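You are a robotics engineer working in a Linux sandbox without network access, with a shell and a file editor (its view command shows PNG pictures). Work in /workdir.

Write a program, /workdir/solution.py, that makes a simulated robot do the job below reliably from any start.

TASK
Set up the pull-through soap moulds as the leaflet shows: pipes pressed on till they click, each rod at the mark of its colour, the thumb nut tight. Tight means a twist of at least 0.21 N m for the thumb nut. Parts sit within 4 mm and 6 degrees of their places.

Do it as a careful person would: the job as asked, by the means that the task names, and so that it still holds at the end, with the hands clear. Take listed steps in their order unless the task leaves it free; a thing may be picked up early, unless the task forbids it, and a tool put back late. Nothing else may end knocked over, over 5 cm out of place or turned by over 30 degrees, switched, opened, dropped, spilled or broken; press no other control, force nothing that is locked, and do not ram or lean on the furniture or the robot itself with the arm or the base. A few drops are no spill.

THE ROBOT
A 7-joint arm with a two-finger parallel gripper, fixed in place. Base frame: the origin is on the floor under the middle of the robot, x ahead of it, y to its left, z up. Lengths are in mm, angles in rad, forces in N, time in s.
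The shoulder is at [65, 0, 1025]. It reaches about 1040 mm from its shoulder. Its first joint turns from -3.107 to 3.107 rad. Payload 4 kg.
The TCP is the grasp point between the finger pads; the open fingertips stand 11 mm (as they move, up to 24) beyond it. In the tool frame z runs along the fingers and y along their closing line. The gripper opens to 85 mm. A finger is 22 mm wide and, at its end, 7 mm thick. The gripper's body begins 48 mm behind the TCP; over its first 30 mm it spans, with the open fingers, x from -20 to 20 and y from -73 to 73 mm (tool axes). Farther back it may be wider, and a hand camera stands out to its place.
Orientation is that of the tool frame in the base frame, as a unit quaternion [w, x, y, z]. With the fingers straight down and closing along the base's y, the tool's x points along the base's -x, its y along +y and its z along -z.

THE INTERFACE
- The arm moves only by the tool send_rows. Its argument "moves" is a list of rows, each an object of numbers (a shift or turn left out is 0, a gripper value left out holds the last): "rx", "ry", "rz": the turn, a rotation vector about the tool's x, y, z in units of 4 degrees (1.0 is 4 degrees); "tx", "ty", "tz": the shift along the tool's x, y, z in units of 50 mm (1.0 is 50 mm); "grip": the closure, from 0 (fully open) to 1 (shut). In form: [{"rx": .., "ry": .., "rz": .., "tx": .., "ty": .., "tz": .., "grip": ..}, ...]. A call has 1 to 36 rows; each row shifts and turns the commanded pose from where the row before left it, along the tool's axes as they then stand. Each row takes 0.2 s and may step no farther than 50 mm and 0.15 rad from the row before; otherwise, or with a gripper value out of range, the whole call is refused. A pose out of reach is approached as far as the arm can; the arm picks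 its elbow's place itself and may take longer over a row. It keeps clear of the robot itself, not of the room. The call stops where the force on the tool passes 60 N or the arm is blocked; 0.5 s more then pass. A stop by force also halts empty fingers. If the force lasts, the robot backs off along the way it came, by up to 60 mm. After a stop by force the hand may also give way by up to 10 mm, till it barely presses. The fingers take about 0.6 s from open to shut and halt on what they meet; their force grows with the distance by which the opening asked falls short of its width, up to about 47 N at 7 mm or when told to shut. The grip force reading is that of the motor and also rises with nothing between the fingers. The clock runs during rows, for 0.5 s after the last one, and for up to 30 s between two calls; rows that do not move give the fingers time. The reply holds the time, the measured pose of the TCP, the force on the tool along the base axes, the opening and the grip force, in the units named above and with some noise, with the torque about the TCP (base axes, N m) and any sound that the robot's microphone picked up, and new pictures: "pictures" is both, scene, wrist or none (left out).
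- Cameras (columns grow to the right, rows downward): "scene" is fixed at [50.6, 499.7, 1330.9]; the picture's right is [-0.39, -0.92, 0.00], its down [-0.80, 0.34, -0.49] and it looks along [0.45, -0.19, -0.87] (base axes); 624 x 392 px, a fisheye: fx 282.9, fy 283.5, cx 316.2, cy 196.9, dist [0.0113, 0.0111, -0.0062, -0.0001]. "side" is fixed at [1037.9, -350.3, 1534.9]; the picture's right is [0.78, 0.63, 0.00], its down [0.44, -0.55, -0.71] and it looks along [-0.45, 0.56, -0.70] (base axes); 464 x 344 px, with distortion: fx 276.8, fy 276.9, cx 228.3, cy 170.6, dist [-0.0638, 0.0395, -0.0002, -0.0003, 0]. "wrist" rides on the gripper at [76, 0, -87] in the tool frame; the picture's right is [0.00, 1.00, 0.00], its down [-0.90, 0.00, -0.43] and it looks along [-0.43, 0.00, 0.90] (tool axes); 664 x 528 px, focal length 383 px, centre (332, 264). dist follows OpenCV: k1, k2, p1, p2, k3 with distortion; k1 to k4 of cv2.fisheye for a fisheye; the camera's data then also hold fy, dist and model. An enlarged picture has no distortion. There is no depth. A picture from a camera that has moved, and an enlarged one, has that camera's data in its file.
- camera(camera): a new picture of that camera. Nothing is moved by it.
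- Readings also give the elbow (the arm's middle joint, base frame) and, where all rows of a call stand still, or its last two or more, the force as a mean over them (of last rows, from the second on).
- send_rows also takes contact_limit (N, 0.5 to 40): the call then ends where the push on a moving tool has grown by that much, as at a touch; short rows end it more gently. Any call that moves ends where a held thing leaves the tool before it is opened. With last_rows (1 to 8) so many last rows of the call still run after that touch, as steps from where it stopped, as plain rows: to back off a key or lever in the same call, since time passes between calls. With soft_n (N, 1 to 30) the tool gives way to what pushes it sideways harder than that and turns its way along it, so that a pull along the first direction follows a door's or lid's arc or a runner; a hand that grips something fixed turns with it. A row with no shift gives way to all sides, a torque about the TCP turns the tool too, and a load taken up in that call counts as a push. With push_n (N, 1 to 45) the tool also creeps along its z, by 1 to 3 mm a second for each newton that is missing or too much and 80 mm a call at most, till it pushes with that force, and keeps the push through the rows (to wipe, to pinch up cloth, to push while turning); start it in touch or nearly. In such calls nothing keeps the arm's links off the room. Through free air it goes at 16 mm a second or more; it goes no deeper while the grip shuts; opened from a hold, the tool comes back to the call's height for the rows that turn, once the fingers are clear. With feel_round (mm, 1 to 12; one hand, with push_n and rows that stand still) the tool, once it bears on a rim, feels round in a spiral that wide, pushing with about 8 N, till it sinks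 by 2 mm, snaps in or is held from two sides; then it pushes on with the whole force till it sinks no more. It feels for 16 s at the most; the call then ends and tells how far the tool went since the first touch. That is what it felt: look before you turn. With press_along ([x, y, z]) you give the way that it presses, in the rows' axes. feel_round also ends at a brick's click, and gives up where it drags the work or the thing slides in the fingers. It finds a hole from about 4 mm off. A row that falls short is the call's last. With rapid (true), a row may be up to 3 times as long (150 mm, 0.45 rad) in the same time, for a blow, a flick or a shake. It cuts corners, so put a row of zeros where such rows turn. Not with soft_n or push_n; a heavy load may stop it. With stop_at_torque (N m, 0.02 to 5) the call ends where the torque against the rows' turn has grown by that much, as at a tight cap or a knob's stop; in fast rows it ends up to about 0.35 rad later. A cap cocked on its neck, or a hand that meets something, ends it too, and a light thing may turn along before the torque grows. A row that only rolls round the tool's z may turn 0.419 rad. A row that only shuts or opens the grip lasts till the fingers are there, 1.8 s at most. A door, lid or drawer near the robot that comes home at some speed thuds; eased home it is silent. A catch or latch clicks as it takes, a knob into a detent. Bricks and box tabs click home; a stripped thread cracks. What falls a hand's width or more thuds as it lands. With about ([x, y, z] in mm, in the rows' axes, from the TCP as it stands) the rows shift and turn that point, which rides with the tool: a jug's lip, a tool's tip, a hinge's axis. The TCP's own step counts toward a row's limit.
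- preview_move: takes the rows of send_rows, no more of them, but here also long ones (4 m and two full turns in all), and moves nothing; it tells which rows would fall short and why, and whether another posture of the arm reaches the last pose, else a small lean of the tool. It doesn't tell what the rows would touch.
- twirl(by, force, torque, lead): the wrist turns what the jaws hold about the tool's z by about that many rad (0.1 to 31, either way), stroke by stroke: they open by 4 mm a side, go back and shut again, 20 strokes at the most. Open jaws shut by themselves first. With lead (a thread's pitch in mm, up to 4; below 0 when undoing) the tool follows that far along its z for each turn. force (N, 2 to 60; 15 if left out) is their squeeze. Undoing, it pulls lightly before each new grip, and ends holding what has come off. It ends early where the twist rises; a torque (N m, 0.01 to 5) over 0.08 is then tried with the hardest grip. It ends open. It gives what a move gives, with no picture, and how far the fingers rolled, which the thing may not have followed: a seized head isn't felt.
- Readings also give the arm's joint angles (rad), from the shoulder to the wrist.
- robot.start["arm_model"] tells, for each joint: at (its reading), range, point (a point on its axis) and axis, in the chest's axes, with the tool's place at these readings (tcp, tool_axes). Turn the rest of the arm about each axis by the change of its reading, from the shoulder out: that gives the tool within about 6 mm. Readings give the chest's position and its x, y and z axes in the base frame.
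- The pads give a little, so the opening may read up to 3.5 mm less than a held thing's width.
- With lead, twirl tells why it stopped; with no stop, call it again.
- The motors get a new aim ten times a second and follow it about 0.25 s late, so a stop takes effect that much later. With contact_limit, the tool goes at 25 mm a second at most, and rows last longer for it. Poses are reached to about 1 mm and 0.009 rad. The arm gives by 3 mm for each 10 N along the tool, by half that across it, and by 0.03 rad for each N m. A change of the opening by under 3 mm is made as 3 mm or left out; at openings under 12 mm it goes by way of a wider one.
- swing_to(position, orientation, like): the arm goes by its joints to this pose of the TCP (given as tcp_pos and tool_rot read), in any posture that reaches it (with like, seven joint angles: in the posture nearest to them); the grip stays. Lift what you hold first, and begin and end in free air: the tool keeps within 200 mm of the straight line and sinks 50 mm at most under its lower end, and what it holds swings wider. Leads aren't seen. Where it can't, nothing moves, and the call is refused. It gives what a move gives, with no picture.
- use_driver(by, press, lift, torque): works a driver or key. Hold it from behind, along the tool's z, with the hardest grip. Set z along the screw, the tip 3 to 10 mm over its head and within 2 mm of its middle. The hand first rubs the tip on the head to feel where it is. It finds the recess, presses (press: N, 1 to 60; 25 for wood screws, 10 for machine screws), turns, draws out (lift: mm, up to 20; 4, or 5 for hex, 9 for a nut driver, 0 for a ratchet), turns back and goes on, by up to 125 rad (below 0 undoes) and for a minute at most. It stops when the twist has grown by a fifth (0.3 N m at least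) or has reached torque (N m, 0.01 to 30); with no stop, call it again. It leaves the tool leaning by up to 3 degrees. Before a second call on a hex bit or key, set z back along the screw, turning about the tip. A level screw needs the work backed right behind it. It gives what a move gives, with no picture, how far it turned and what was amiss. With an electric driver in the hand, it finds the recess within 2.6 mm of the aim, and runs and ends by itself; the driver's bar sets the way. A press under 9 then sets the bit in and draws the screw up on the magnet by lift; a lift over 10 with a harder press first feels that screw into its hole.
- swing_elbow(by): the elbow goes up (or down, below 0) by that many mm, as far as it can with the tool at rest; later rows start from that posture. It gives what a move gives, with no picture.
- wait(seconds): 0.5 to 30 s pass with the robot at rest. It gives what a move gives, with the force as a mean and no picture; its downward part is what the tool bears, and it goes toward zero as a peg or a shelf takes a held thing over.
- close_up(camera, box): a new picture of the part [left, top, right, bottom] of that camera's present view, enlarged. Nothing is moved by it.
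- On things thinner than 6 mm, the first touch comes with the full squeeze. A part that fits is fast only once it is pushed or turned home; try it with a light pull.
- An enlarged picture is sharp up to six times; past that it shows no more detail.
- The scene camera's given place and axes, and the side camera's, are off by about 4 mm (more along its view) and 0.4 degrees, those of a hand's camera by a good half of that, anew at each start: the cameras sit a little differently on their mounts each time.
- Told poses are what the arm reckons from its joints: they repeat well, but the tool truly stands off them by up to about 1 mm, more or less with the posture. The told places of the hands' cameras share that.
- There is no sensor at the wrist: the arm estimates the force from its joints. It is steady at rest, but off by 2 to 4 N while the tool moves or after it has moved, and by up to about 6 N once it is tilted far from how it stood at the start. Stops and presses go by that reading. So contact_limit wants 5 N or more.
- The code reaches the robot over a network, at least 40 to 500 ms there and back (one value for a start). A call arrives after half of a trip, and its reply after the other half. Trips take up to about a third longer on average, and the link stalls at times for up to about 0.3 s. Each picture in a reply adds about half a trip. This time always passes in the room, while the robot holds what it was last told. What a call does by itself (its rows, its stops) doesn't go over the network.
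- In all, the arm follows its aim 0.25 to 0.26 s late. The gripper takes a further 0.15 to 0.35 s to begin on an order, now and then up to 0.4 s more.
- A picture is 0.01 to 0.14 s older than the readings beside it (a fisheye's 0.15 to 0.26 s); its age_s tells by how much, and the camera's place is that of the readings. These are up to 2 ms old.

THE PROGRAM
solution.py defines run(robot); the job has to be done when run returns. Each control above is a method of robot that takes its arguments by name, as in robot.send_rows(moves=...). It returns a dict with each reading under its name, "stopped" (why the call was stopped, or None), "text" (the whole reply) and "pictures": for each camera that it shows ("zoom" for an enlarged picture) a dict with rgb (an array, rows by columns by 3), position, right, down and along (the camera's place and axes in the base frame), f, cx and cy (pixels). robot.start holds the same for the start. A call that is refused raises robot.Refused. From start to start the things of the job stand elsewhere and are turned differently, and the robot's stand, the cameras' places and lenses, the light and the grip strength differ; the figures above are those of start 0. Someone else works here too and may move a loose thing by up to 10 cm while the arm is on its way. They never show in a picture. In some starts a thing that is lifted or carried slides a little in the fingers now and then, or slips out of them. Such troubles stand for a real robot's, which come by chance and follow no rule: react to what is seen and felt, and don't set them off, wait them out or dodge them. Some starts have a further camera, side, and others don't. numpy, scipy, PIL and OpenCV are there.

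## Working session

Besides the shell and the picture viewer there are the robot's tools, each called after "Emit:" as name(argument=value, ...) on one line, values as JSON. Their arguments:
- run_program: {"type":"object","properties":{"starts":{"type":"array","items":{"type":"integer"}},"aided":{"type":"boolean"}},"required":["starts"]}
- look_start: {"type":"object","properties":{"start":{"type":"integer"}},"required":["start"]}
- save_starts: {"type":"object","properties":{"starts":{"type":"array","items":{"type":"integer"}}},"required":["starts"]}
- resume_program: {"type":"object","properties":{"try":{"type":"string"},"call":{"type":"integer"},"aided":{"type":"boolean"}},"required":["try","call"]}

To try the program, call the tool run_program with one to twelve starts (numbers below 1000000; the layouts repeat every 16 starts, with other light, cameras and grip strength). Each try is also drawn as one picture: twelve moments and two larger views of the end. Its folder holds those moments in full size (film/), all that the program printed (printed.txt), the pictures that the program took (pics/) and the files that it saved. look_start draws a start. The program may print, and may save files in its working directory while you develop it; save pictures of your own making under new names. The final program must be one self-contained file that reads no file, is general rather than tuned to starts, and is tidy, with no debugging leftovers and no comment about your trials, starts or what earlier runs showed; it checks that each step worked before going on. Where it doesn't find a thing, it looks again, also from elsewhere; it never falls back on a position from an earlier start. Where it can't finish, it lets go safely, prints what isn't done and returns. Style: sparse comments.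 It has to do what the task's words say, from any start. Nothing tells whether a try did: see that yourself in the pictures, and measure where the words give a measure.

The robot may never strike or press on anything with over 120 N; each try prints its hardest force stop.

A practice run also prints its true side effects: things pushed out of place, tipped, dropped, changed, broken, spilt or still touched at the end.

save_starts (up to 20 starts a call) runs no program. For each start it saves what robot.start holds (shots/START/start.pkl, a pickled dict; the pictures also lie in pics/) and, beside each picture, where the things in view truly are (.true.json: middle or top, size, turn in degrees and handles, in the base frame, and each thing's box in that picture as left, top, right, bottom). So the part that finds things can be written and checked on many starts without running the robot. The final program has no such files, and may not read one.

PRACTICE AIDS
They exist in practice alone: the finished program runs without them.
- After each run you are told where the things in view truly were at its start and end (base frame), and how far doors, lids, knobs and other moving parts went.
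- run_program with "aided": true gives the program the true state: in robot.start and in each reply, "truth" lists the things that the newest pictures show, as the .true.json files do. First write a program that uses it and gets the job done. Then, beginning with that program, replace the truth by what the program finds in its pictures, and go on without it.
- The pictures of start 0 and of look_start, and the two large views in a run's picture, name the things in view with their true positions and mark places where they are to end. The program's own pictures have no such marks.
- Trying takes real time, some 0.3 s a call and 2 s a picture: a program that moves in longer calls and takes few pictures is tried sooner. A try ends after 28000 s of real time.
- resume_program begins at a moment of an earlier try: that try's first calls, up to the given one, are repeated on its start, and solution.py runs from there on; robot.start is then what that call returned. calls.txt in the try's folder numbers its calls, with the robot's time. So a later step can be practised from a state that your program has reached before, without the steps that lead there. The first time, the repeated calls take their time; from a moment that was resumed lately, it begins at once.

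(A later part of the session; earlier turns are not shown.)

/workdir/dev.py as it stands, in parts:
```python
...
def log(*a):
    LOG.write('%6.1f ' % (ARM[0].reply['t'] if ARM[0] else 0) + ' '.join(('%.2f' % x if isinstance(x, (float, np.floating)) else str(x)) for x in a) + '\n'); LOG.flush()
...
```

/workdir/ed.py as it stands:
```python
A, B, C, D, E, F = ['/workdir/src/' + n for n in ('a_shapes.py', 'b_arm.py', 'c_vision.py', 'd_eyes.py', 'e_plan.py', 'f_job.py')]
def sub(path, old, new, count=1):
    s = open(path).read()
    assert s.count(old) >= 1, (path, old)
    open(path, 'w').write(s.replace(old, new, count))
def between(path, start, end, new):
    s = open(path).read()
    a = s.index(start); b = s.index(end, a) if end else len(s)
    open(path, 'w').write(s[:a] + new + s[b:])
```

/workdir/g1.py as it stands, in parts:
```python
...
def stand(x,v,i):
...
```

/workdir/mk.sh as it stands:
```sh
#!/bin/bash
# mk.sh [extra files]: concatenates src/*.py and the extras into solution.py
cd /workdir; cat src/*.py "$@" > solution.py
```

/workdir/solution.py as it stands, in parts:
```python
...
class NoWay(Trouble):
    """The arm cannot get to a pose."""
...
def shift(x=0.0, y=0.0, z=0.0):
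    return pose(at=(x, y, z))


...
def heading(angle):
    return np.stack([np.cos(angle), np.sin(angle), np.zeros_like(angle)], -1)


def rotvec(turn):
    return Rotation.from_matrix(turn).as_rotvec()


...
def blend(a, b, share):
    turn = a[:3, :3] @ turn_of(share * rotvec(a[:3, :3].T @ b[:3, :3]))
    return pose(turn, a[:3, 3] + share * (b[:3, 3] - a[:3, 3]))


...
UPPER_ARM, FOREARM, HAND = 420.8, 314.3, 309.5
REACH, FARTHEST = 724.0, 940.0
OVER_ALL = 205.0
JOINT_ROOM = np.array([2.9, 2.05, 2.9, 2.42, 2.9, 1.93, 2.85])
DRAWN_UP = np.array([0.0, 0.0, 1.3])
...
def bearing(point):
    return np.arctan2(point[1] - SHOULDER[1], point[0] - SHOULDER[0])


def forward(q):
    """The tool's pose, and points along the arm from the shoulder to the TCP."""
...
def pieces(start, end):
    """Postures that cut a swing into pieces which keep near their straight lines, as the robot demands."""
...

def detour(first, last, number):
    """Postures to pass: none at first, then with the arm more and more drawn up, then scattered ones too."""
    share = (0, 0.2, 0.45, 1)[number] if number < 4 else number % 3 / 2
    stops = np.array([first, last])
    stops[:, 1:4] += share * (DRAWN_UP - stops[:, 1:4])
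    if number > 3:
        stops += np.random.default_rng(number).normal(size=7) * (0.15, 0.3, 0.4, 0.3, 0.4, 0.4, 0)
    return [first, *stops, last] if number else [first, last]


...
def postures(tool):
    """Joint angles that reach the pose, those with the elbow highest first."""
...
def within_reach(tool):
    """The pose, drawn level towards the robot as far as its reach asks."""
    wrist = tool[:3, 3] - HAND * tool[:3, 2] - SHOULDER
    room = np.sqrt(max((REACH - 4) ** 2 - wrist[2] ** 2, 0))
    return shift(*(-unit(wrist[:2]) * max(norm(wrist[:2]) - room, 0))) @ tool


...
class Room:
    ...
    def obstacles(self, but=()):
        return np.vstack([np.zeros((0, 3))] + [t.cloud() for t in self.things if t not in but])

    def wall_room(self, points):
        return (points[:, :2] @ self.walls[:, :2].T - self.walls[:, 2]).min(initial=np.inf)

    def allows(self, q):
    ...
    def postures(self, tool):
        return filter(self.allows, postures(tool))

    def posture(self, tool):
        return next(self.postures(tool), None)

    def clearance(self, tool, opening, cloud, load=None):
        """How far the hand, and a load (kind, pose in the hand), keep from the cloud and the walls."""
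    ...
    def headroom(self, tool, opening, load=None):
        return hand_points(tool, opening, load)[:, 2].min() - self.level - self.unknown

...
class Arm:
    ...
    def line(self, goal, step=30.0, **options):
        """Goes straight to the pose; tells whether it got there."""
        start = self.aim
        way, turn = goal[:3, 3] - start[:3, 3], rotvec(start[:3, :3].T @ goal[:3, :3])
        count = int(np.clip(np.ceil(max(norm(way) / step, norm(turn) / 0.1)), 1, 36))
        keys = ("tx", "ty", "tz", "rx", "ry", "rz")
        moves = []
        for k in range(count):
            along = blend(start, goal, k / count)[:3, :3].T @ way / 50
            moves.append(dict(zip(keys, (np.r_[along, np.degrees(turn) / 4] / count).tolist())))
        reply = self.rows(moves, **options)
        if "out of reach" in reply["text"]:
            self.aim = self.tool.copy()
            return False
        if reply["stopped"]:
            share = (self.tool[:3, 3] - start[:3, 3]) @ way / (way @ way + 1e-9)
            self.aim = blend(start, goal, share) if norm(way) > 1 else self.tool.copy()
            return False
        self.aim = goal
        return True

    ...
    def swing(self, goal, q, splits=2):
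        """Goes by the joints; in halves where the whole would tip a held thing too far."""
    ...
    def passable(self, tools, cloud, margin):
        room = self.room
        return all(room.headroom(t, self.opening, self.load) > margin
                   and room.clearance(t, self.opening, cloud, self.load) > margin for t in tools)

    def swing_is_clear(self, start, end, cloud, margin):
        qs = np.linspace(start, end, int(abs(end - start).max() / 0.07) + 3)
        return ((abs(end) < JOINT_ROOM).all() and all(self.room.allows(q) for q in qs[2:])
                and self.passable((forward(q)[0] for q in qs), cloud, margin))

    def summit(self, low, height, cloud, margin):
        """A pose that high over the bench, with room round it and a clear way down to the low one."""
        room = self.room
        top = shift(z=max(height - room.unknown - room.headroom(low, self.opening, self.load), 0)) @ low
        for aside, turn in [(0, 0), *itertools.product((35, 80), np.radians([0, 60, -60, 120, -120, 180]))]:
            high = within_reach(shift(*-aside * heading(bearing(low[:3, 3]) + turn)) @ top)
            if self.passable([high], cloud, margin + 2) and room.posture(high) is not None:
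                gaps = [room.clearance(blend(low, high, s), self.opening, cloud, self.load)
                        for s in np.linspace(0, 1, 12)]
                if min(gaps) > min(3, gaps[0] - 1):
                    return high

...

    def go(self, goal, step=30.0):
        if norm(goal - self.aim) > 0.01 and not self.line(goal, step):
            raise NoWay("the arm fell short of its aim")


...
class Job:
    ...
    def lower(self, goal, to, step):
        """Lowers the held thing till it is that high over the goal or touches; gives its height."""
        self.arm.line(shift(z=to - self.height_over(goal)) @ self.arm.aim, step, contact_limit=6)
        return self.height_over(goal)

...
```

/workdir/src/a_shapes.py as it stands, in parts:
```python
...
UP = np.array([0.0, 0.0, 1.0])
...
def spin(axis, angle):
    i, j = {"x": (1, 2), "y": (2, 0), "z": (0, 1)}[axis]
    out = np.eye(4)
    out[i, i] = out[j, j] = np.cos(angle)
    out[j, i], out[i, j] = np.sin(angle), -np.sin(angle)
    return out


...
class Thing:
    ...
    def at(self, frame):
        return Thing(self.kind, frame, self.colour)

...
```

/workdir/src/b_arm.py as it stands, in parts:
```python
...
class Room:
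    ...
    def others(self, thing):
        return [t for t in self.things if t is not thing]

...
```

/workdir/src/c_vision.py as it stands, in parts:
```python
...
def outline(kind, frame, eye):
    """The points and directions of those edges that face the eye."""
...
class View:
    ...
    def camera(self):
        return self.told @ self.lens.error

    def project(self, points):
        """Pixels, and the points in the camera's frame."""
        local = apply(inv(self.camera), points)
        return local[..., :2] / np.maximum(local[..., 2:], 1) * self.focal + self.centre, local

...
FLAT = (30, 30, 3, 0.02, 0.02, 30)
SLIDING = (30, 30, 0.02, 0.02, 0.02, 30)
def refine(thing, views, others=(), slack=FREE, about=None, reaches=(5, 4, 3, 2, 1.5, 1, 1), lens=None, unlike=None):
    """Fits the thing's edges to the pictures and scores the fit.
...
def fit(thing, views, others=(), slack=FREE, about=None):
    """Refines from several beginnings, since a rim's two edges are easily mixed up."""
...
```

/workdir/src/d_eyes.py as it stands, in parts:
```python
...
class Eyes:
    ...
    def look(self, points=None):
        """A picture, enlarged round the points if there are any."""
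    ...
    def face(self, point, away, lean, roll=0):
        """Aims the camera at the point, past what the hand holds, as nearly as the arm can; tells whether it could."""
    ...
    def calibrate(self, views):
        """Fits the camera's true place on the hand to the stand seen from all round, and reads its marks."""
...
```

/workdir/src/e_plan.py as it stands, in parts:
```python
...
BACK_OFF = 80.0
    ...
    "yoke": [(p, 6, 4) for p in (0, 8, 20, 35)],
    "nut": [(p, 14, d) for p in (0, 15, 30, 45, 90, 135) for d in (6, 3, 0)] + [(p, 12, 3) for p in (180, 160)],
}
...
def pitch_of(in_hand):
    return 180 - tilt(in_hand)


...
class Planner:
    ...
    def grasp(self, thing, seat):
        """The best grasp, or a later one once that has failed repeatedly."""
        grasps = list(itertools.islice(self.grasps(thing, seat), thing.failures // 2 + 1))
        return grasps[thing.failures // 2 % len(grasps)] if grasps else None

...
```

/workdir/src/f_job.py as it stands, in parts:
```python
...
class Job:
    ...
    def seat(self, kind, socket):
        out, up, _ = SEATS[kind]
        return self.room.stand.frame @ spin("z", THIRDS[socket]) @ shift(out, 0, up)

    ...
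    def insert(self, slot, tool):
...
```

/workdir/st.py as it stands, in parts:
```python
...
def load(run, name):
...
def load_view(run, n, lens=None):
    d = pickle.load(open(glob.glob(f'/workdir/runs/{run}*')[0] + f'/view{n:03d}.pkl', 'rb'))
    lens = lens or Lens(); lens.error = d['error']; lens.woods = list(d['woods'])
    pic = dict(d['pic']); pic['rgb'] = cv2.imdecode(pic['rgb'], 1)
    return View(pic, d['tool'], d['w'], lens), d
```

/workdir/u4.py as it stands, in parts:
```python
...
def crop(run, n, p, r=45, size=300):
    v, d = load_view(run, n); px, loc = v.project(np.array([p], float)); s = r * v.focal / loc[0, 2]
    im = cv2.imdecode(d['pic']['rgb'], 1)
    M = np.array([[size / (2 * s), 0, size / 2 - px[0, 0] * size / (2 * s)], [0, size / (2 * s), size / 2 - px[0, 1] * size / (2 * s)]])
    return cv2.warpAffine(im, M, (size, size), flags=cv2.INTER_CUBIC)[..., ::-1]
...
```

View /workdir/v/a.png

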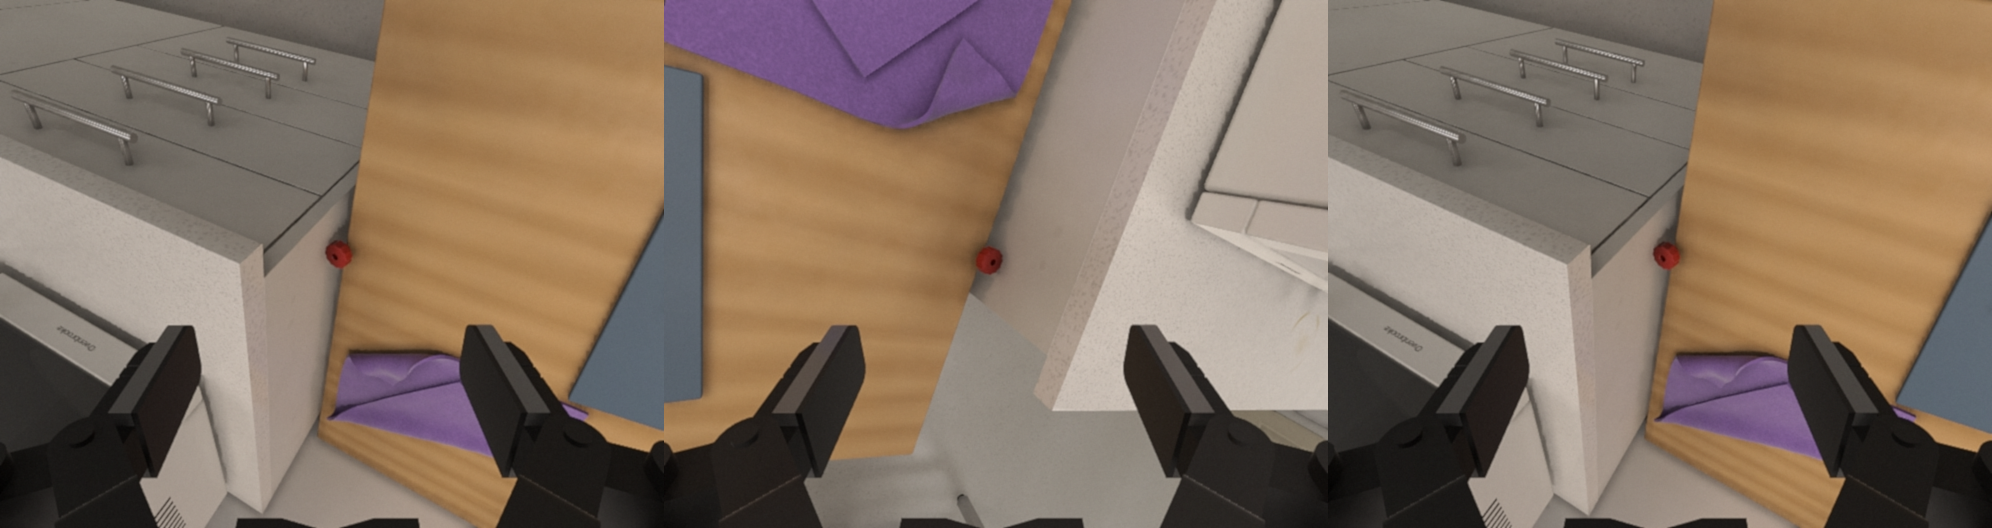

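```bash
cd /workdir; python3 - <<'E'
import json,numpy as np
np.set_printoptions(precision=1,suppress=True)
def ray(n,u,v):
    d=json.load(open(f'runs/026_start113/pics/{n}_wrist.json'))
    r=np.array(d['along'])+np.array(d['right'])*(u-d['cx'])/d['f']+np.array(d['down'])*(v-d['cy'])/d['f']
    return np.array(d['position']),r/np.linalg.norm(r)
def tri(*rs):
    A=sum(np.eye(3)-np.outer(r,r) for p,r in rs); b=sum((np.eye(3)-np.outer(r,r))@p for p,r in rs); return np.linalg.solve(A,b)
def onz(pr,z): p,r=pr; return p+r*(z-p[2])/r[2]
print('top corner',tri(ray(590,263,245),ray(592,389,410)),'under',tri(ray(590,265,277),ray(592,371,393)))
print('nut',tri(ray(590,339,253),ray(592,325,260)))
for a in ((590,384,0),(590,320,420),(592,406,0),(592,248,453)): print(onz(ray(*a),740))
print('cab front edge at',[onz(ray(592,309,295),z) for z in (700,740)])
E
python3 - <<'E'
import sys; sys.path.insert(0,'/workdir')
from st import *
for run in ('024_start33','025_start46','025_start43','023_start31'):
    d=glob.glob(f'/workdir/runs/{run}*')[0]
    j = load(run, min(int(f.split('_')[-1][:-4]) for f in glob.glob(d + '/state_*.pkl'))); print(run, j.room.walls.round(3).tolist(), cv2.boxPoints(cv2.minAreaRect(j.room.spots[:,:2].astype(np.float32))).round().tolist())
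E
```

```text
top corner [ 373.  -621.3  895.6] under [ 389.8 -603.4  899.6]
nut [ 473.6 -603.8  750.1]
[ 223.  -600.1  740. ]
[ 908.9 -596.4  740. ]
[ 776.  -596.2  740. ]
[ 200.  -599.6  740. ]
cab front edge at [array([ 413.7, -631.8,  700. ]), array([ 424.6, -606.3,  740. ])]
024_start33 [[0.0, -1.0, -736.0], [0.0, 1.0, -592.0]] [[196.0, -596.0], [960.0, -596.0], [960.0, 736.0], [196.0, 736.0]]
025_start46 [[0.0, -1.0, -536.0], [0.0, 1.0, -792.0]] [[196.0, -796.0], [996.0, -796.0], [996.0, 540.0], [196.0, 540.0]]
025_start43 [[0.7070000171661377, -0.7070000171661377, -639.2239990234375], [-0.7070000171661377, 0.7070000171661377, -695.7930297851562]] [[-244.0, 660.0], [702.0, -286.0], [1268.0, 280.0], [322.0, 1226.0]]
023_start31 [[-0.0, -1.0, -584.0], [0.0, 1.0, -744.0]] [[248.0, 584.0], [248.0, -744.0], [964.0, -744.0], [964.0, 584.0]]
```

```bash
cd /workdir; cp -r src src_old5; cp solution.py sol_026.py; python3 - <<'E'
from ed import *
sub(B, '''def detour(first''', '''def sunk(q, by):
    """A posture close by that has the tool lower."""
    tool = forward(q)[0]
    nudged = [forward(q + nudge)[0] for nudge in 1e-4 * np.eye(7)]
    rates = np.array([np.r_[(t - tool)[:3, 3], HAND * rotvec(t[:3, :3] @ tool[:3, :3].T)] for t in nudged]) / 1e-4
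    return q + np.linalg.lstsq(rates.T, [0, 0, -by, 0, 0, 0], rcond=0.01)[0]


def detour(first''')
sub(B, "OVER_ALL = 205.0\n", "OVER_ALL, STRIDE, RUNG = 205.0, 60.0, 20.0\nWALL_GAP = 26.0\n")
sub(B, '''        return (points[:, :2] @ self.walls[:, :2].T - self.walls[:, 2]).min(initial=np.inf)
''', '''        """How far the points keep from the walls, which low down stand a little off the bench's ends."""
        gaps = points[:, :2] @ self.walls[:, :2].T - self.walls[:, 2]
        return (gaps + WALL_GAP * (points[:, 2:] < self.level + 80)).min(initial=np.inf)
''')
sub(B, '''        start = self.aim
        way, turn =''', '''        start, step = self.aim, min(step, 15) if self.held else step
        way, turn =''')
between(B, '''    def summit(self''', '''    def go(self''', '''    def climbs(self, low, high, cloud):
        """Whether the straight way between the poses is clear."""
        gaps = [self.room.clearance(blend(low, high, s), self.opening, cloud, self.load) for s in np.linspace(0, 1, 12)]
        return min(gaps) > min(3, gaps[0] - 1)

    def summit(self, low, height, cloud, margin):
        """A pose that high over the bench, with room round it and a clear way down to the low one."""
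        room = self.room
        top = shift(z=max(height - room.unknown - room.headroom(low, self.opening, self.load), 0)) @ low
        for aside, turn in [(0, 0), *itertools.product((35, 80), np.radians([0, 60, -60, 120, -120, 180]))]:
            high = within_reach(shift(*-aside * heading(bearing(low[:3, 3]) + turn)) @ top)
            if (self.passable([high], cloud, margin + 2) and room.posture(high) is not None
                    and self.climbs(low, high, cloud)):
                return high

    def routes(self, goal, cloud):
        """Ways to above the pose, low with a load and else over everything: (lift, postures, end)."""
        @functools.cache
        def legs(height, margin):
            lift, above = (self.summit(t, height, cloud, margin) for t in (self.aim, goal))
            if lift is None or above is None:
                return []
            first = min(self.room.postures(lift), key=lambda q: norm(q - self.joints))
            first = first if norm(lift - self.aim) > 1 else self.joints
            return [(lift, first, last, above) for last in itertools.islice(self.room.postures(above), 3)]

        levels = [(height, 18) for height in (OVER_ALL, OVER_ALL + 40, OVER_ALL + 90, 160, 110, 60, 20)]
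        if self.held:
            levels = [(height, 30) for height in (55, 95, 135, 175)] + levels
        for number, (height, margin) in itertools.product(range(18), levels):
            for lift, first, last, above in legs(height, margin):
                swings = list(itertools.pairwise(detour(first, last, number)))
                if all(self.swing_is_clear(*ends, cloud, margin) for ends in swings):
                    yield lift, [first] + [q for ends in swings for q in pieces(*ends)], above

    def gently(self, lift, stops, above, goal, cloud):
        """The route in short strides, each as low as the room allows, so that a slipping load doesn't go far."""
        ladders = [[stops[0]]]
        for a, b in itertools.pairwise(stops):
            path = np.array([(forward(q)[0] @ self.in_hand)[:3, 3] for q in np.linspace(a, b, 9)])
            strides = int(norm(np.diff(path, axis=0), axis=1).sum() / STRIDE) + 1
            ladders += [[q] for q in np.linspace(a, b, strides + 1)[1:]]
        for rungs in ladders:
            while len(rungs) < 12 and self.swing_is_clear(rungs[-1], lower := sunk(rungs[-1], RUNG), cloud, 28):
                rungs.append(lower)

        def lowered(high, rungs):
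            return shift(z=-RUNG * (len(rungs) - 1)) @ high

        for low, high, rungs in ((self.aim, lift, ladders[0]), (goal, above, ladders[-1])):
            while len(rungs) > 1 and not (lowered(high, rungs)[2, 3] > low[2, 3]
                                          and self.climbs(low, lowered(high, rungs), cloud)):
                rungs.pop()
        k = 0
        while k < len(ladders) - 1:
            a, b = ladders[k:k + 2]
            if max(len(a), len(b)) == 1 or self.swing_is_clear(a[-1], b[-1], cloud, 22):
                k += 1
            else:
                max(a, b, key=len).pop()
                k = max(k - 1, 0)
        return lowered(lift, ladders[0]), [rungs[-1] for rungs in ladders], lowered(above, ladders[-1])

    def hover(self, goal):
        """Goes through free air to where the pose lies clear below."""
        cloud = self.room.obstacles(but=[self.held])
        for _ in range(2):
            for route in itertools.islice(self.routes(goal, cloud), 4):
                lift, (_, *stops), above = self.gently(*route, goal, cloud) if self.held else route
                if norm(lift - self.aim) > 1 and not self.line(lift):
                    break
                if abs(stops - self.joints).max() < 0.15 and self.line(above):
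                    return
                poses = [forward(q)[0] for q in stops[:-1]] + [above]
                if all(self.swing(t, q) for t, q in zip(poses, stops)):
                    return
                if norm(lift - self.aim) > 1:
                    break
        raise NoWay("found no way for the arm")

''')
E
cat u6.py
```

```text
from st import *
import time
def dry(run, name, verbose=True):
    j = load(run, name); r, a, p = j.room, j.arm, j.planner
    out = []
    def move(tool):
        t0 = time.process_time()
        route = next(a.routes(tool), None)
        if route is None: out.append('NOROUTE'); a.joints = a.room.posture(tool)
        else:
            lift, stops, above = route
            if a.held: out.append('^%d/%d%s' % (r.headroom(lift, a.opening, a.load), r.headroom(above, a.opening, a.load), '*' * (len(stops) - 1)))
            a.joints = min(a.room.postures(tool), key=lambda q: norm(q - stops[-1]), default=stops[-1])
        a.aim = tool
    def pick(thing, tool, in_hand):
        a.opening = 85; move(tool @ shift(z=-BACK_OFF)); w = width_in(thing.kind, in_hand)
        cost = p.stance(thing, [tool @ in_hand], in_hand)
        out.append(f'{thing.name}:p{pitch_of(in_hand):.0f}{"s" * (w == 5)}(c{cost[0]:.1f})')
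        a.held, a.in_hand, a.opening, a.aim = thing, in_hand, w, shift(z=30) @ tool; thing.frame = a.aim @ in_hand
        a.joints = min(a.room.postures(a.aim), key=lambda q: norm(q - a.joints))
    def leave(tool, frame):
        a.held.frame = frame; a.held = None; a.opening += PLAY; a.aim = tool @ shift(z=-BACK_OFF)
        a.joints = min(a.room.postures(a.aim), key=lambda q: norm(q - a.joints))
    def set_down():
        rest = p.at_rest(a.held, a.in_hand, False) or p.at_rest(a.held, a.in_hand, True)
        if not rest: raise GivenUp('no rest')
        move(shift(z=30) @ rest[1]); out.append('down@%d,%d' % tuple(rest[0][:2, 3]) + 'L' * int(tilt(rest[0]) > 45)); leave(rest[1], rest[0])
    def insert(slot, tool):
        move(shift(z=SEATS[slot[0]][2] + 25) @ tool); t = a.held; t.fitted = slot; leave(tool, tool @ a.in_hand); out.append('OK|')
    j.pick, j.set_down, j.insert, j.seek_lost = pick, set_down, insert, lambda w: False
    for t in r.parts:
        if t.lost: out.append('LOST ' + t.name)
    t0 = time.process_time()
    try:
        for _ in range(60):
            if not j.undone(): break
            j.advance(j.undone()[0])
        else: out.append('LOOP')
    except (Trouble, GivenUp, IndexError) as e: out.append('FAIL ' + str(e))
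    print(run, 'cpu %.0f' % (time.process_time() - t0), ' '.join(out), flush=True)
if __name__ == '__main__':
    for run in sys.argv[1:]:
        d = glob.glob(f'runs/{run}*')[0]
        dry(run, min(int(f.split('_')[-1][:-4]) for f in glob.glob(d + '/state_*.pkl')))
```

```bash
cd /workdir; python3 - <<'E'
from ed import *
sub(B, '''        cloud = self.room.obstacles(but=[self.held])
        for _ in range(2):''', '''        cloud = self.room.obstacles(but=[self.held])
        for _ in range(3):''')
U='/workdir/u6.py'
sub(U, "route = next(a.routes(tool), None)", "cloud = r.obstacles(but=[a.held]); route = next(a.routes(tool, cloud), None)")
sub(U, """            if a.held: out.append('^%d/%d%s' % (r.headroom(lift, a.opening, a.load), r.headroom(above, a.opening, a.load), '*' * (len(stops) - 1)))
""", """            if a.held:
                h0 = r.headroom(lift, a.opening, a.load); lift, stops, above = a.gently(*route, tool, cloud)
                e = max(norm((forward(stops[0])[0] - lift)[:3, 3]), norm((forward(stops[-1])[0] - above)[:3, 3]))
                out.append('^%d[%s]' % (h0, ','.join('%d' % (r.headroom(forward(q)[0], a.opening, a.load) / 10) for q in stops)) + ('e%d' % e if e > 6 else ''))
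""")
E
(python3 u6.py 025_start46 024_start33 > o1.txt 2>&1 & python3 u6.py 024_start36 025_start44 > o2.txt 2>&1; wait); cat o1.txt o2.txt | sed -E 's/\(c[0-9.]+\)//g'
```

```text
025_start46 cpu 10 bung:p0 ^95[9,3,5,7] OK| bung:p24 ^55[3,3,4,4,4,4,2,3] down@624,160 bung:p0 ^205[4,14,9,5,15,21,20,20] OK| bung:p24 ^95[3,3,5,5,3] down@336,-232 bung:p0 ^175[3,5,7,15,15] OK| pipe:p0 ^55[5,4,4,6,7] OK| pipe:p45 ^95[5,3,4,3,3,3,3]e6 down@624,160 pipe:p0 ^204[4,9,9,5,17,21,21,20] OK| pipe:p45 ^55[5,4,4,4,2,3,3,3,3] down@392,384 pipe:p0 ^95[3,3,3,3,3,3,3,5,5,9,9] OK| pink rod:p0 ^175[5,18,17,4,13,19,21,20,18] OK| green rod:p0 ^135[5,2,5,18,19,18] OK| brown rod:p97s ^55[3,4,4,4,3] down@316,-740L brown rod:p52s ^205[4,3,3,3,5,5,3,7,4,4,2,4,4] down@584,-256 brown rod:p0 ^55[3,3,6,18] OK| yoke:p0 ^205[6,2,3,11,21,21,22] OK| nut:p0 ^55[5,3,3,3,3,4,4,9,17,20] OK|
024_start33 cpu 10 green rod:p52s ^135[5,4,3,4,6,3] down@584,-80 bung:p0 ^95[3,3,5,5] OK| bung:p0 ^205[4,7,7,4,4,4,4,12,21,21,20] OK| bung:p0 ^95[5,3,5,7,9,5] OK| pipe:p0 ^95[9,3,3,3,5,7,9] OK| pipe:p45 ^95[3,3,3,4,3,3]e6 down@624,328 pipe:p0 ^204[4,5,4,6,20,21,20]e6 OK| pipe:p45 ^95[3,3,4,3,4,4,4,2,4,3]e6 down@624,328 pipe:p0 ^135[3,11,10,8,7,9] OK| green rod:p0 ^205[4,14,18,20,20,20] OK| brown rod:p0 ^174[5,18,15,4,5,9,18,18,18] OK| pink rod:p0 ^55[5,4,4,3,5,18] OK| yoke:p0 ^205[6,3,3,17,21,21,22] OK| nut:p15 ^55[3,4,3] down@400,-432 nut:p0 ^205[4,4,2,2,2,3,3,5,14,20,20] OK|
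024_start36 cpu 11 green rod:p52s ^55[5,4,4,3,4,3] down@368,-176 bung:p0 ^205[4,3,5,11,18,20] OK| bung:p0 ^95[3,5,5] OK| bung:p12 ^175[3,4,5,5,3,3,13,17,16,14,3] down@344,488 bung:p0 ^205[4,10,16,16,12,10,5,5,14,20,20,20] OK| pipe:p0 ^95[5,9,9,9,3,5,5,9,9] OK| pipe:p45 ^95[5,3,3,3,4]e8 down@624,240 pipe:p0 ^55[3,4,2,5,7,7,7] OK| pipe:p55 ^55[5,3,4,2,3] down@344,488 pipe:p0 ^205[4,4,2,3,3,3,3,5,19,20,20,20] OK| pink rod:p0 ^55[5,3,3,3,3,6,18] OK| green rod:p0 ^94[3,6,5,6,18] OK| brown rod:p0 ^55[5,3,4,3,3,15,18,18,18] OK| yoke:p0 ^205[6,2,3,3,21,21,21,22] OK| nut:p0 ^205[4,2,3,3,3,3,3,15,21,20] OK|
025_start44 cpu 8 bung:p0 ^205[4,3,5,13,21,20] OK| bung:p0 ^95[5,3,5,5,5] OK| bung:p0 ^135[3,4,6,13,7] OK| pipe:p0 ^55[5,5,4,4,6,7] OK| pipe:p45 ^95[5,3,4,4,3] down@144,664 pipe:p0 ^95[3,3,4,4,4,4,4,6,7,9] OK| pipe:p45 ^175[3,3,3,3,3,4,3,4,2,4,3,4,3] down@136,656 pipe:p0 ^205[4,4,4,2,2,2,4,16,20,20,20]e6 OK| green rod:p0 ^205[4,10,18,18,18] OK| brown rod:p10 ^205[18,19,17,3,19,21,21,20] OK| pink rod:p0 ^174[5,4,2,19,18,18] OK| yoke:p0 ^205[6,2,5,15,21,21,22] OK| nut:p15 ^55[3,3,3,3,3,3,3] down@464,136 nut:p0 ^205[4,8,20,20,20] OK|
```

```bash
cd /workdir; python3 - <<'E'
from ed import *
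sub(B, '''            while len(rungs) < 12 and self.swing_is_clear(rungs[-1], lower := sunk(rungs[-1], RUNG), cloud, 28):
                rungs.append(lower)
''', '''            for _ in range(int((self.room.headroom(forward(rungs[0])[0], self.opening, self.load) - 32) / RUNG)):
                lower = sunk(rungs[-1], RUNG)
                if not self.swing_is_clear(rungs[-1], lower, cloud, 21):
                    break
                rungs.append(lower)
''')
sub(B, '''            if max(len(a), len(b)) == 1 or self.swing_is_clear(a[-1], b[-1], cloud, 22):''',
 '''            if max(len(a), len(b)) == 1 or abs(len(a) - len(b)) < 5 and self.swing_is_clear(a[-1], b[-1], cloud, 18):''')
E
(python3 u6.py 025_start46 024_start33 > o1.txt 2>&1 & python3 u6.py 024_start36  > o2.txt 2>&1; wait); cat o1.txt o2.txt | sed -E 's/\(c[0-9.]+\)//g'
cat > u14.py <<'E'
from st import *
d='runs/024_start33'
n=max(int(f.split('_')[-1][:-4]) for f in glob.glob(d + '/state_*.pkl'))
j=load('024_start33',n); r=j.room; a=j.arm; a.held=None
nut=[t for t in r.parts if t.kind=='nut'][0]
for name,R in (('up',np.eye(4)),('t20',spin('x',0.35)),('t-20',spin('x',-0.35)),('t35',spin('x',0.6)),('flip',spin('x',np.pi)),('flip30',spin('x',np.pi-0.5)),('flip-30',spin('x',np.pi+0.5))):
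    nut.frame=shift(474,-602.5,750.5)@R@shift(z=-10)
    g=j.planner.grasp(nut,j.seat('nut',0))
    if g:
        tool,ih=g; a.opening=85; cloud=r.obstacles(); ok=next(a.routes(tool@shift(z=-BACK_OFF),cloud),None) is not None
        print(name,'pitch',round(pitch_of(ih)),'z',tool[:3,2],'x',tool[:3,0],ok)
    else: print(name,None)
E
python3 u14.py
```

```text
025_start46 cpu 10 bung:p0 ^95[5,3,5,5] OK| bung:p24 ^55[3,5,4,4,4,4,4,3] down@624,160 bung:p0 ^205[4,10,9,5,13,21,20,20] OK| bung:p24 ^95[3,3,3,3,3] down@336,-232 bung:p0 ^175[3,3,7,15,13] OK| pipe:p0 ^55[5,4,4,4,7] OK| pipe:p45 ^95[5,3,4,3,3,4,3]e6 down@624,160 pipe:p0 ^204[4,9,7,7,15,21,21,20] OK| pipe:p45 ^55[5,4,4,4,4,3,3,3,3] down@392,384 pipe:p0 ^95[3,3,3,3,3,3,3,5,5,7,7] OK| pink rod:p0 ^175[7,16,17,10,11,17,21,18,18] OK| green rod:p0 ^135[5,4,9,18,19,18] OK| brown rod:p97s ^55[3,4,4,4,3] down@316,-740L brown rod:p52s ^205[4,5,3,3,5,3,3,5,4,4,4,4,4] down@584,-256 brown rod:p0 ^55[3,3,6,18] OK| yoke:p0 ^205[6,4,5,13,21,21,22] OK| nut:p0 ^55[5,3,3,3,5,4,4,9,17,20] OK|
024_start33 cpu 10 green rod:p52s ^135[3,4,5,4,4,3] down@584,-80 bung:p0 ^95[3,3,5,5] OK| bung:p0 ^205[4,5,7,4,4,4,4,12,19,21,20] OK| bung:p0 ^95[5,3,5,7,5,5] OK| pipe:p0 ^95[7,3,3,3,5,7,7] OK| pipe:p45 ^95[3,3,3,5,7,3]e6 down@624,328 pipe:p0 ^204[4,5,4,12,20,21,20]e6 OK| pipe:p45 ^95[3,5,4,3,4,4,4,4,4,3]e6 down@624,328 pipe:p0 ^135[3,9,8,6,7,7] OK| green rod:p0 ^205[4,10,18,20,20,20] OK| brown rod:p0 ^174[7,18,13,8,3,11,18,18,18] OK| pink rod:p0 ^55[5,4,4,5,7,18] OK| yoke:p0 ^205[6,5,5,13,21,21,22] OK| nut:p15 ^55[3,4,3] down@400,-432 nut:p0 ^205[4,4,4,4,4,5,5,7,14,18,20] OK|
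024_start36 cpu 10 green rod:p52s ^55[5,4,4,3,4,3] down@368,-176 bung:p0 ^205[4,5,5,11,18,18] OK| bung:p0 ^95[3,5,5] OK| bung:p12 ^175[3,4,5,3,3,5,13,15,16,12,3] down@344,488 bung:p0 ^205[4,8,16,16,10,9,5,5,12,20,20,20] OK| pipe:p0 ^95[5,7,9,9,3,5,5,7,7] OK| pipe:p45 ^95[5,5,3,3,4]e8 down@624,240 pipe:p0 ^55[3,4,4,5,7,7,7] OK| pipe:p55 ^55[5,5,4,5,3] down@344,488 pipe:p0 ^205[4,4,4,5,5,5,5,9,17,20,20,20] OK| pink rod:p0 ^55[5,3,3,3,3,8,18] OK| green rod:p0 ^94[3,4,5,6,18] OK| brown rod:p0 ^55[5,3,4,5,3,13,18,18,18] OK| yoke:p0 ^205[6,4,5,9,17,21,21,22] OK| nut:p0 ^205[4,4,5,3,3,3,7,15,19,20] OK|
up pitch 45 z [ 0.   -0.71 -0.71] x [ 0.    0.71 -0.71] True
t20 None
t-20 pitch 30 z [ 0.   -0.77 -0.64] x [ 0.    0.64 -0.77] True
t35 pitch 90 z [ 0.   -0.83 -0.56] x [ 0.   -0.56  0.83] True
flip None
flip30 None
flip-30 None
```

```bash
cd /workdir; python3 - <<'E'
from ed import *
sub(E, '''    "nut": [(p, 14, d) for p in (0, 15, 30, 45, 90, 135) for d in (6, 3, 0)] + [(p, 12, 3) for p in (180, 160)],''',
'''    "nut": [(p, 14, d) for p in (0, 15, 30, 45, 60, 90, 120, 135) for d in (6, 3, 0)]
           + [(p, 12, d) for d in (3, 0) for p in (180, 160, 145)],''')
E
python3 u14.py; ls runs/024_start33/state_* | sort -t_ -k3 -n | tail -2
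cat > dev2.py <<'E'

_ls = load_state
def load_state(job, d):
    aim = job.arm.aim.copy(); _ls(job, d); a = job.arm; a.aim, a.held = aim, None
    job.room.unknown = 170; job.eyes.lens.error = np.eye(4); job.eyes.marks = None; job.eyes.calibrate([]); job.room.unknown = 0
    nut = [t for t in job.room.parts if t.kind == 'nut'][0]; nut.frame = shift(474, -560, 745); nut.lost = True
E
echo "024_start33 $(ls runs/024_start33/state_* | sed 's/.*state_//;s/.pkl//' | sort -n | tail -1)" > resume.txt; cat resume.txt; sh mk.sh dev.py dev2.py
```

```text
up pitch 45 z [ 0.   -0.71 -0.71] x [ 0.    0.71 -0.71] True
t20 None
t-20 pitch 30 z [ 0.   -0.77 -0.64] x [ 0.    0.64 -0.77] True
t35 pitch 90 z [ 0.   -0.83 -0.56] x [ 0.   -0.56  0.83] True
flip None
flip30 None
flip-30 None
runs/024_start33/state_443.pkl
runs/024_start33/state_455.pkl
024_start33 455
```

Emit:
resume_program(try="026_start113", call=542, aided=true)

```text
start 113: the program ran to its end; ended at 1149 s after 15 calls; force stops 0; side effects: none; picture: runs/027_start113/film.png
truly, at the start (base frame, mm): column stand middle [490.0, 79.0, 832.0], turned -98.0 degrees; pipe bung middle [442.0, 557.0, 755.0], turned -86.0 degrees; pipe bung middle [322.0, 195.0, 755.0], turned 173.0 degrees; pipe bung middle [398.0, 288.0, 763.0], turned 79.0 degrees; pink pull rod middle [481.0, -228.0, 822.0], turned 36.0 degrees; green pull rod middle [443.0, 0.0, 770.0], turned -31.0 degrees; brown pull rod middle [520.0, -296.0, 822.0], turned -89.0 degrees; three-armed yoke middle [355.0, -218.0, 764.0], turned -79.0 degrees; clear pipe middle [313.0, 494.0, 772.0], turned 159.0 degrees; clear pipe middle [396.0, 425.0, 808.0], turned -90.0 degrees; clear pipe middle [597.0, 483.0, 768.0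], turned -154.0 degrees; thumb nut middle [333.0, -362.0, 753.0], turned -80.0 degrees; pull rod board middle [398.0, -226.0, 749.0], turned -79.0 degrees; pull-through mould leaflet middle [759.0, 41.0, 873.0], turned -87.0 degrees; face cloth middle [690.0, -439.0, 747.0], its own corners [[679.0, -490.0, 748.0], [846.0, -577.0, 764.0], [604.0, -415.0, 748.0], [567.0, -280.0, 743.0]], 61% lying open
truly, at the end (base frame, mm): 
Stopped: stand could not be measured. Not done: nut
```

```bash
cd /workdir; cat > dev2.py <<'E'

_ls = load_state
def load_state(job, d):
    aim = job.arm.aim.copy(); _ls(job, d); a = job.arm; a.aim, a.held = aim, None; e = job.eyes; r = job.room
    nut = [t for t in job.room.parts if t.kind == 'nut'][0]; nut.frame = shift(474, -560, 745); nut.lost = True
    r.unknown = 170; e.lens.error = np.eye(4); vs = []
    for lean, roll in ((0, -110), (25, -90), (25, 0), (40, 0), (25, 90), (0, 110)):
        if e.face(r.stand.middle + UP * 20, 370, lean, roll): vs.append(e.look(r.stand.cloud()))
    t = r.stand.at(r.stand.frame); refine(t, vs, r.others(r.stand), slack=FLAT, reaches=(6, 5, 4, 3, 2, 1.5, 1, 1), lens=e.lens)
    log('recal', t.score, e.lens.error[:3, 3], t.frame[:3, 3]); r.unknown = 0
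E
sh mk.sh dev.py dev2.py
```

```text
(no output)
```

Emit:
resume_program(try="026_start113", call=542, aided=true)

```text
start 113: the program ran to its end; ended at 1802 s after 360 calls; force stops 0; side effects: none; picture: runs/028_start113/film.png
truly, at the start (base frame, mm): column stand middle [490.0, 79.0, 832.0], turned -98.0 degrees; pipe bung middle [442.0, 557.0, 755.0], turned -86.0 degrees; pipe bung middle [322.0, 195.0, 755.0], turned 173.0 degrees; pipe bung middle [398.0, 288.0, 763.0], turned 79.0 degrees; pink pull rod middle [481.0, -228.0, 822.0], turned 36.0 degrees; green pull rod middle [443.0, 0.0, 770.0], turned -31.0 degrees; brown pull rod middle [520.0, -296.0, 822.0], turned -89.0 degrees; three-armed yoke middle [355.0, -218.0, 764.0], turned -79.0 degrees; clear pipe middle [313.0, 494.0, 772.0], turned 159.0 degrees; clear pipe middle [396.0, 425.0, 808.0], turned -90.0 degrees; clear pipe middle [597.0, 483.0, 768.0], turned -154.0 degrees; thumb nut middle [333.0, -362.0, 753.0], turned -80.0 degrees; pull rod board middle [398.0, -226.0, 749.0], turned -79.0 degrees; pull-through mould leaflet middle [759.0, 41.0, 873.0], turned -87.0 degrees; face cloth middle [690.0, -439.0, 747.0], its own corners [[679.0, -490.0, 748.0], [846.0, -577.0, 764.0], [604.0, -415.0, 748.0], [567.0, -280.0, 743.0]], 61% lying open
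truly, at the end (base frame, mm): column stand middle [490.0, 79.0, 832.0], turned -98.0 degrees; pipe bung middle [455.0, 34.0, 773.0], turned 140.0 degrees; pipe bung middle [468.0, 133.0, 773.0], turned -160.0 degrees; pipe bung middle [547.0, 71.0, 773.0], turned -14.0 degrees; pink pull rod middle [548.0, 71.0, 862.0], turned 75.0 degrees; green pull rod middle [468.0, 133.0, 862.0], turned -34.0 degrees; brown pull rod middle [455.0, 34.0, 863.0], turned -44.0 degrees; three-armed yoke middle [509.0, 76.0, 902.0], turned -98.0 degrees; clear pipe middle [547.0, 71.0, 836.0], turned -22.0 degrees; clear pipe middle [468.0, 133.0, 836.0], turned -167.0 degrees; clear pipe middle [455.0, 34.0, 836.0], turned -172.0 degrees; thumb nut middle [583.0, -79.0, 750.0], turned 126.0 degrees; pull rod board middle [398.0, -226.0, 749.0], turned -79.0 degrees
Stopped: nut could not be fitted. Not done: nut
```

```bash
cd /workdir; head -60 runs/028_start113/log.txt | cut -c1-190; echo ...; tail -8 runs/028_start113/log.txt | cut -c1-190
```

```text
1145.1 recal 0.82 [ 0.4 -0.3 -4.3] [490.6  78.8 741.6]
1145.1 == ('nut', 0) call 13 real 18 cpu 2
1161.2 search nut  [v6 v7 v8] [<nut [ 537.4 -343.3  749.9] t179.8 s0.80>]
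1161.2 place [<nut [ 537.4 -343.3  749.9] t179.8 s0.70>] -> None v8
1161.2 seek [<nut [ 537.4 -343.3  749.9] t179.8 s0.70>] -> None v8
1161.2 == ('nut', 0) call 19 real 33 cpu 5
1161.2 PICK <nut [ 537.4 -343.3  749.9] t179.8 s0.70> pitch 180.00 w 33.00 lean 0.20 ytilt 0.00
1172.7 recognise [] -> <nut [ 539.1 -344.9  753.3] t178.2 s0.75> v10
1172.7 place [<nut [ 539.1 -344.9  753.3] t178.2 s0.70>] -> None v10
1181.6 in_fingers v11 <nut [ 539.5 -344.5  783.2] t179.1 s0.58 err[ 0.5 -1.5  2.2] T179> d [-0.1  0.2  0.7] rot [ 0.   0.7 -0. ] w 32.40
1181.6 == ('nut', 0) call 30 real 51 cpu 8
1190.8    reply stopped in row 11: touch {} tcp [ 463.7 -416.9  771.9] F [ 0.4 -1.8  3.4] w 32.40 
1193.9 put_away [] -> None v11
1193.9 set_down [] -> None v11
1193.9 == ('nut', 0) call 37 real 66 cpu 9
1207.5 search nut  [v12 v13 v14] [<nut [ 462.6 -415.6  749.8] t177.9 s0.81 err[-0.4 -0.6 -0.2] T180>]
1207.5 place [<nut [ 462.6 -415.6  749.8] t177.9 s0.58 err[-0.4 -0.6 -0.2] T180>] -> None v14
1207.5 seek [<nut [ 462.6 -415.6  749.8] t177.9 s0.58 err[-0.4 -0.6 -0.2] T180>] -> None v14
1207.5 == ('nut', 0) call 44 real 80 cpu 12
1207.5 PICK <nut [ 462.6 -415.6  749.8] t177.9 s0.58 err[-0.4 -0.6 -0.2] T180> pitch 180.00 w 33.00 lean 2.12 ytilt 0.01
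1218.3 recognise [] -> <nut [ 463.7 -416.7  754.2] t178.6 s0.73 err[ 0.7 -1.7  4.2] T180> v16
1218.3 place [<nut [ 463.7 -416.7  754.2] t178.6 s0.58 err[ 0.7 -1.7  4.2] T180>] -> None v16
1227.0 in_fingers v17 <nut [ 463.1 -416.2  782.5] t178.3 s0.60 err[ 0.1 -1.2  2.5] T180> d [-0.7 -0.2  2.2] rot [-0.2 -0.3  0. ] w 31.60
1227.0 == ('nut', 0) call 55 real 98 cpu 14
1235.1    reply stopped in row 11: touch {} tcp [ 465.1 -417.3  773.2] F [ 0.7 -3.1  2.1] w 31.60 
1238.3 put_away [] -> None v17
1238.3 set_down [] -> None v17
1238.3 == ('nut', 0) call 61 real 111 cpu 16
1251.8 search nut  [v18 v19 v20] [<nut [ 463.8 -415.6  749.3] t178.3 s0.81 err[-0.2 -0.6 -0.7] T180>]
1251.8 place [<nut [ 463.8 -415.6  749.3] t178.3 s0.60 err[-0.2 -0.6 -0.7] T180>] -> None v20
1251.8 seek [<nut [ 463.8 -415.6  749.3] t178.3 s0.60 err[-0.2 -0.6 -0.7] T180>] -> None v20
1251.8 == ('nut', 0) call 68 real 125 cpu 19
1251.8 PICK <nut [ 463.8 -415.6  749.3] t178.3 s0.60 err[-0.2 -0.6 -0.7] T180> pitch 180.00 w 33.00 lean 1.70 ytilt -0.00
1262.8 recognise [] -> <nut [ 465.  -416.4  753.9] t179.0 s0.73 err[ 1.  -1.4  3.9] T180> v22
1262.8 place [<nut [ 465.  -416.4  753.9] t179.0 s0.60 err[ 1.  -1.4  3.9] T180>] -> None v22
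1271.7 in_fingers v23 <nut [ 464.7 -416.   783.2] t178.6 s0.61 err[ 0.7 -1.   3.2] T180> d [-0.3 -0.   1.5] rot [-0.1 -0.5  0. ] w 31.90
1271.7 == ('nut', 0) call 79 real 143 cpu 21
1279.3    reply stopped in row 11: touch {} tcp [ 464.2 -416.4  772.8] F [ 1.5 -1.5  1.3] w 31.90 
1282.4 put_away [] -> None v23
1282.4 set_down [] -> None v23
1282.4 == ('nut', 0) call 85 real 157 cpu 22
1295.2 search nut  [v24 v25 v26] [<nut [ 463.3 -414.6  749.8] t178.3 s0.83 err[-0.7 -0.6 -0.2] T180>]
1295.2 place [<nut [ 463.3 -414.6  749.8] t178.3 s0.61 err[-0.7 -0.6 -0.2] T180>] -> None v26
1295.2 seek [<nut [ 463.3 -414.6  749.8] t178.3 s0.61 err[-0.7 -0.6 -0.2] T180>] -> None v26
1295.2 == ('nut', 0) call 92 real 171 cpu 26
1295.2 PICK <nut [ 463.3 -414.6  749.8] t178.3 s0.61 err[-0.7 -0.6 -0.2] T180> pitch 180.00 w 33.00 lean 1.65 ytilt 0.01
1305.4 recognise [] -> <nut [ 464.3 -415.2  753.1] t177.3 s0.72 err[ 0.3 -1.2  3.1] T180> v28
1305.4 place [<nut [ 464.3 -415.2  753.1] t177.3 s0.61 err[ 0.3 -1.2  3.1] T180>] -> None v28
1314.7 in_fingers v29 <nut [ 463.8 -414.8  782.5] t178.0 s0.59 err[-0.2 -1.8  2.5] T180> d [ 0.3 -0.2  1. ] rot [-0.5  0.4  0. ] w 31.60
1314.7 == ('nut', 0) call 103 real 191 cpu 28
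1357.1 search yoke  [v30 v31 v32] [<yoke [490.8  77.8 902.5] t0.2 s0.65 err[-18.2   1.8   0.5] T0>]
1357.1 place [<yoke [490.8  77.8 902.5] t0.2 s0.72 err[-18.2   1.8   0.5] T0>] -> None v32
1357.1 seek [<yoke [490.8  77.8 902.5] t0.2 s0.72 err[-18.2   1.8   0.5] T0>] -> None v32
1357.1 == ('nut', 0) call 134 real 254 cpu 31
1381.5 put_away [] -> None v32
1381.5 set_down [] -> None v32
1381.5 == ('nut', 0) call 147 real 286 cpu 34
1400.4 search nut  [v33 v34 v35] [<nut [585.7 -80.3 749.5] t178.0 s0.76 err[ 0.7 -0.3 -0.5] T180>]
1400.4 place [<nut [585.7 -80.3 749.5] t178.0 s0.59 err[ 0.7 -0.3 -0.5] T180>] -> None v35
1400.4 seek [<nut [585.7 -80.3 749.5] t178.0 s0.59 err[ 0.7 -0.3 -0.5] T180>] -> None v35
...
1778.6    reply stopped in row 11: touch {} tcp [584.7 -80.8 773.6] F [ 0.2 -2.9  1.5] w 31.60 
1781.7 put_away [] -> None v86
1781.7 set_down [] -> None v86
1781.7 == ('nut', 0) call 351 real 740 cpu 111
1794.0 search nut  [v87 v88 v89] [<nut [583.5 -79.7 749.3] t177.8 s0.80 err[ 0.5 -0.7 -0.7] T180>]
1794.0 place [<nut [583.5 -79.7 749.3] t177.8 s0.62 err[ 0.5 -0.7 -0.7] T180>] -> None v89
1794.0 seek [<nut [583.5 -79.7 749.3] t177.8 s0.62 err[ 0.5 -0.7 -0.7] T180>] -> None v89
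1794.0 PRINT Stopped: the nut could not be fitted. Not done: nut
```

```bash
cd /workdir; cat > u15.py <<'E'
from st import *
run='028_start113'
j=load(run,44); nut=[t for t in j.room.parts if t.kind=='nut'][0]
ims=[]
for n in (12,13,14,16,17):
    v,d=load_view(run,n); 
    t=nut.at(nut.frame if n!=17 else v.tool@d['in_hand'])
    if n==16:
        a=nut.at(nut.frame); fit(a,[v],(),SLIDING); b=nut.at(nut.frame); fit(b,[v]); print(a.middle,a.score,b.middle,b.score); t=a
    im=cv2.imdecode(d['pic']['rgb'],1)[...,::-1]
    c=v.project(t.middle)[0]; h=int(26*v.focal/norm(t.middle-v.camera[:3,3])); s=300/(2*h)
    M=np.array([[s,0,150-s*c[0]],[0,s,150-s*c[1]]]); crop=cv2.warpAffine(np.ascontiguousarray(im),M,(300,300),flags=cv2.INTER_CUBIC); o=crop.copy()
    for p in v.project(outline('nut',t.frame,v.camera[:3,3])[0])[0]: cv2.circle(o,tuple((M@np.r_[p,1]).round().astype(int).tolist()),1,(0,255,0),-1)
    ims.append(np.vstack([crop,o]))
cv2.imwrite('v/a.png',np.hstack(ims))
E
python3 u15.py
```

```text
[ 462.63 -415.71  749.85] 0.5692306405756393 [ 463.68 -416.66  754.2 ] 0.7252104558457614
```

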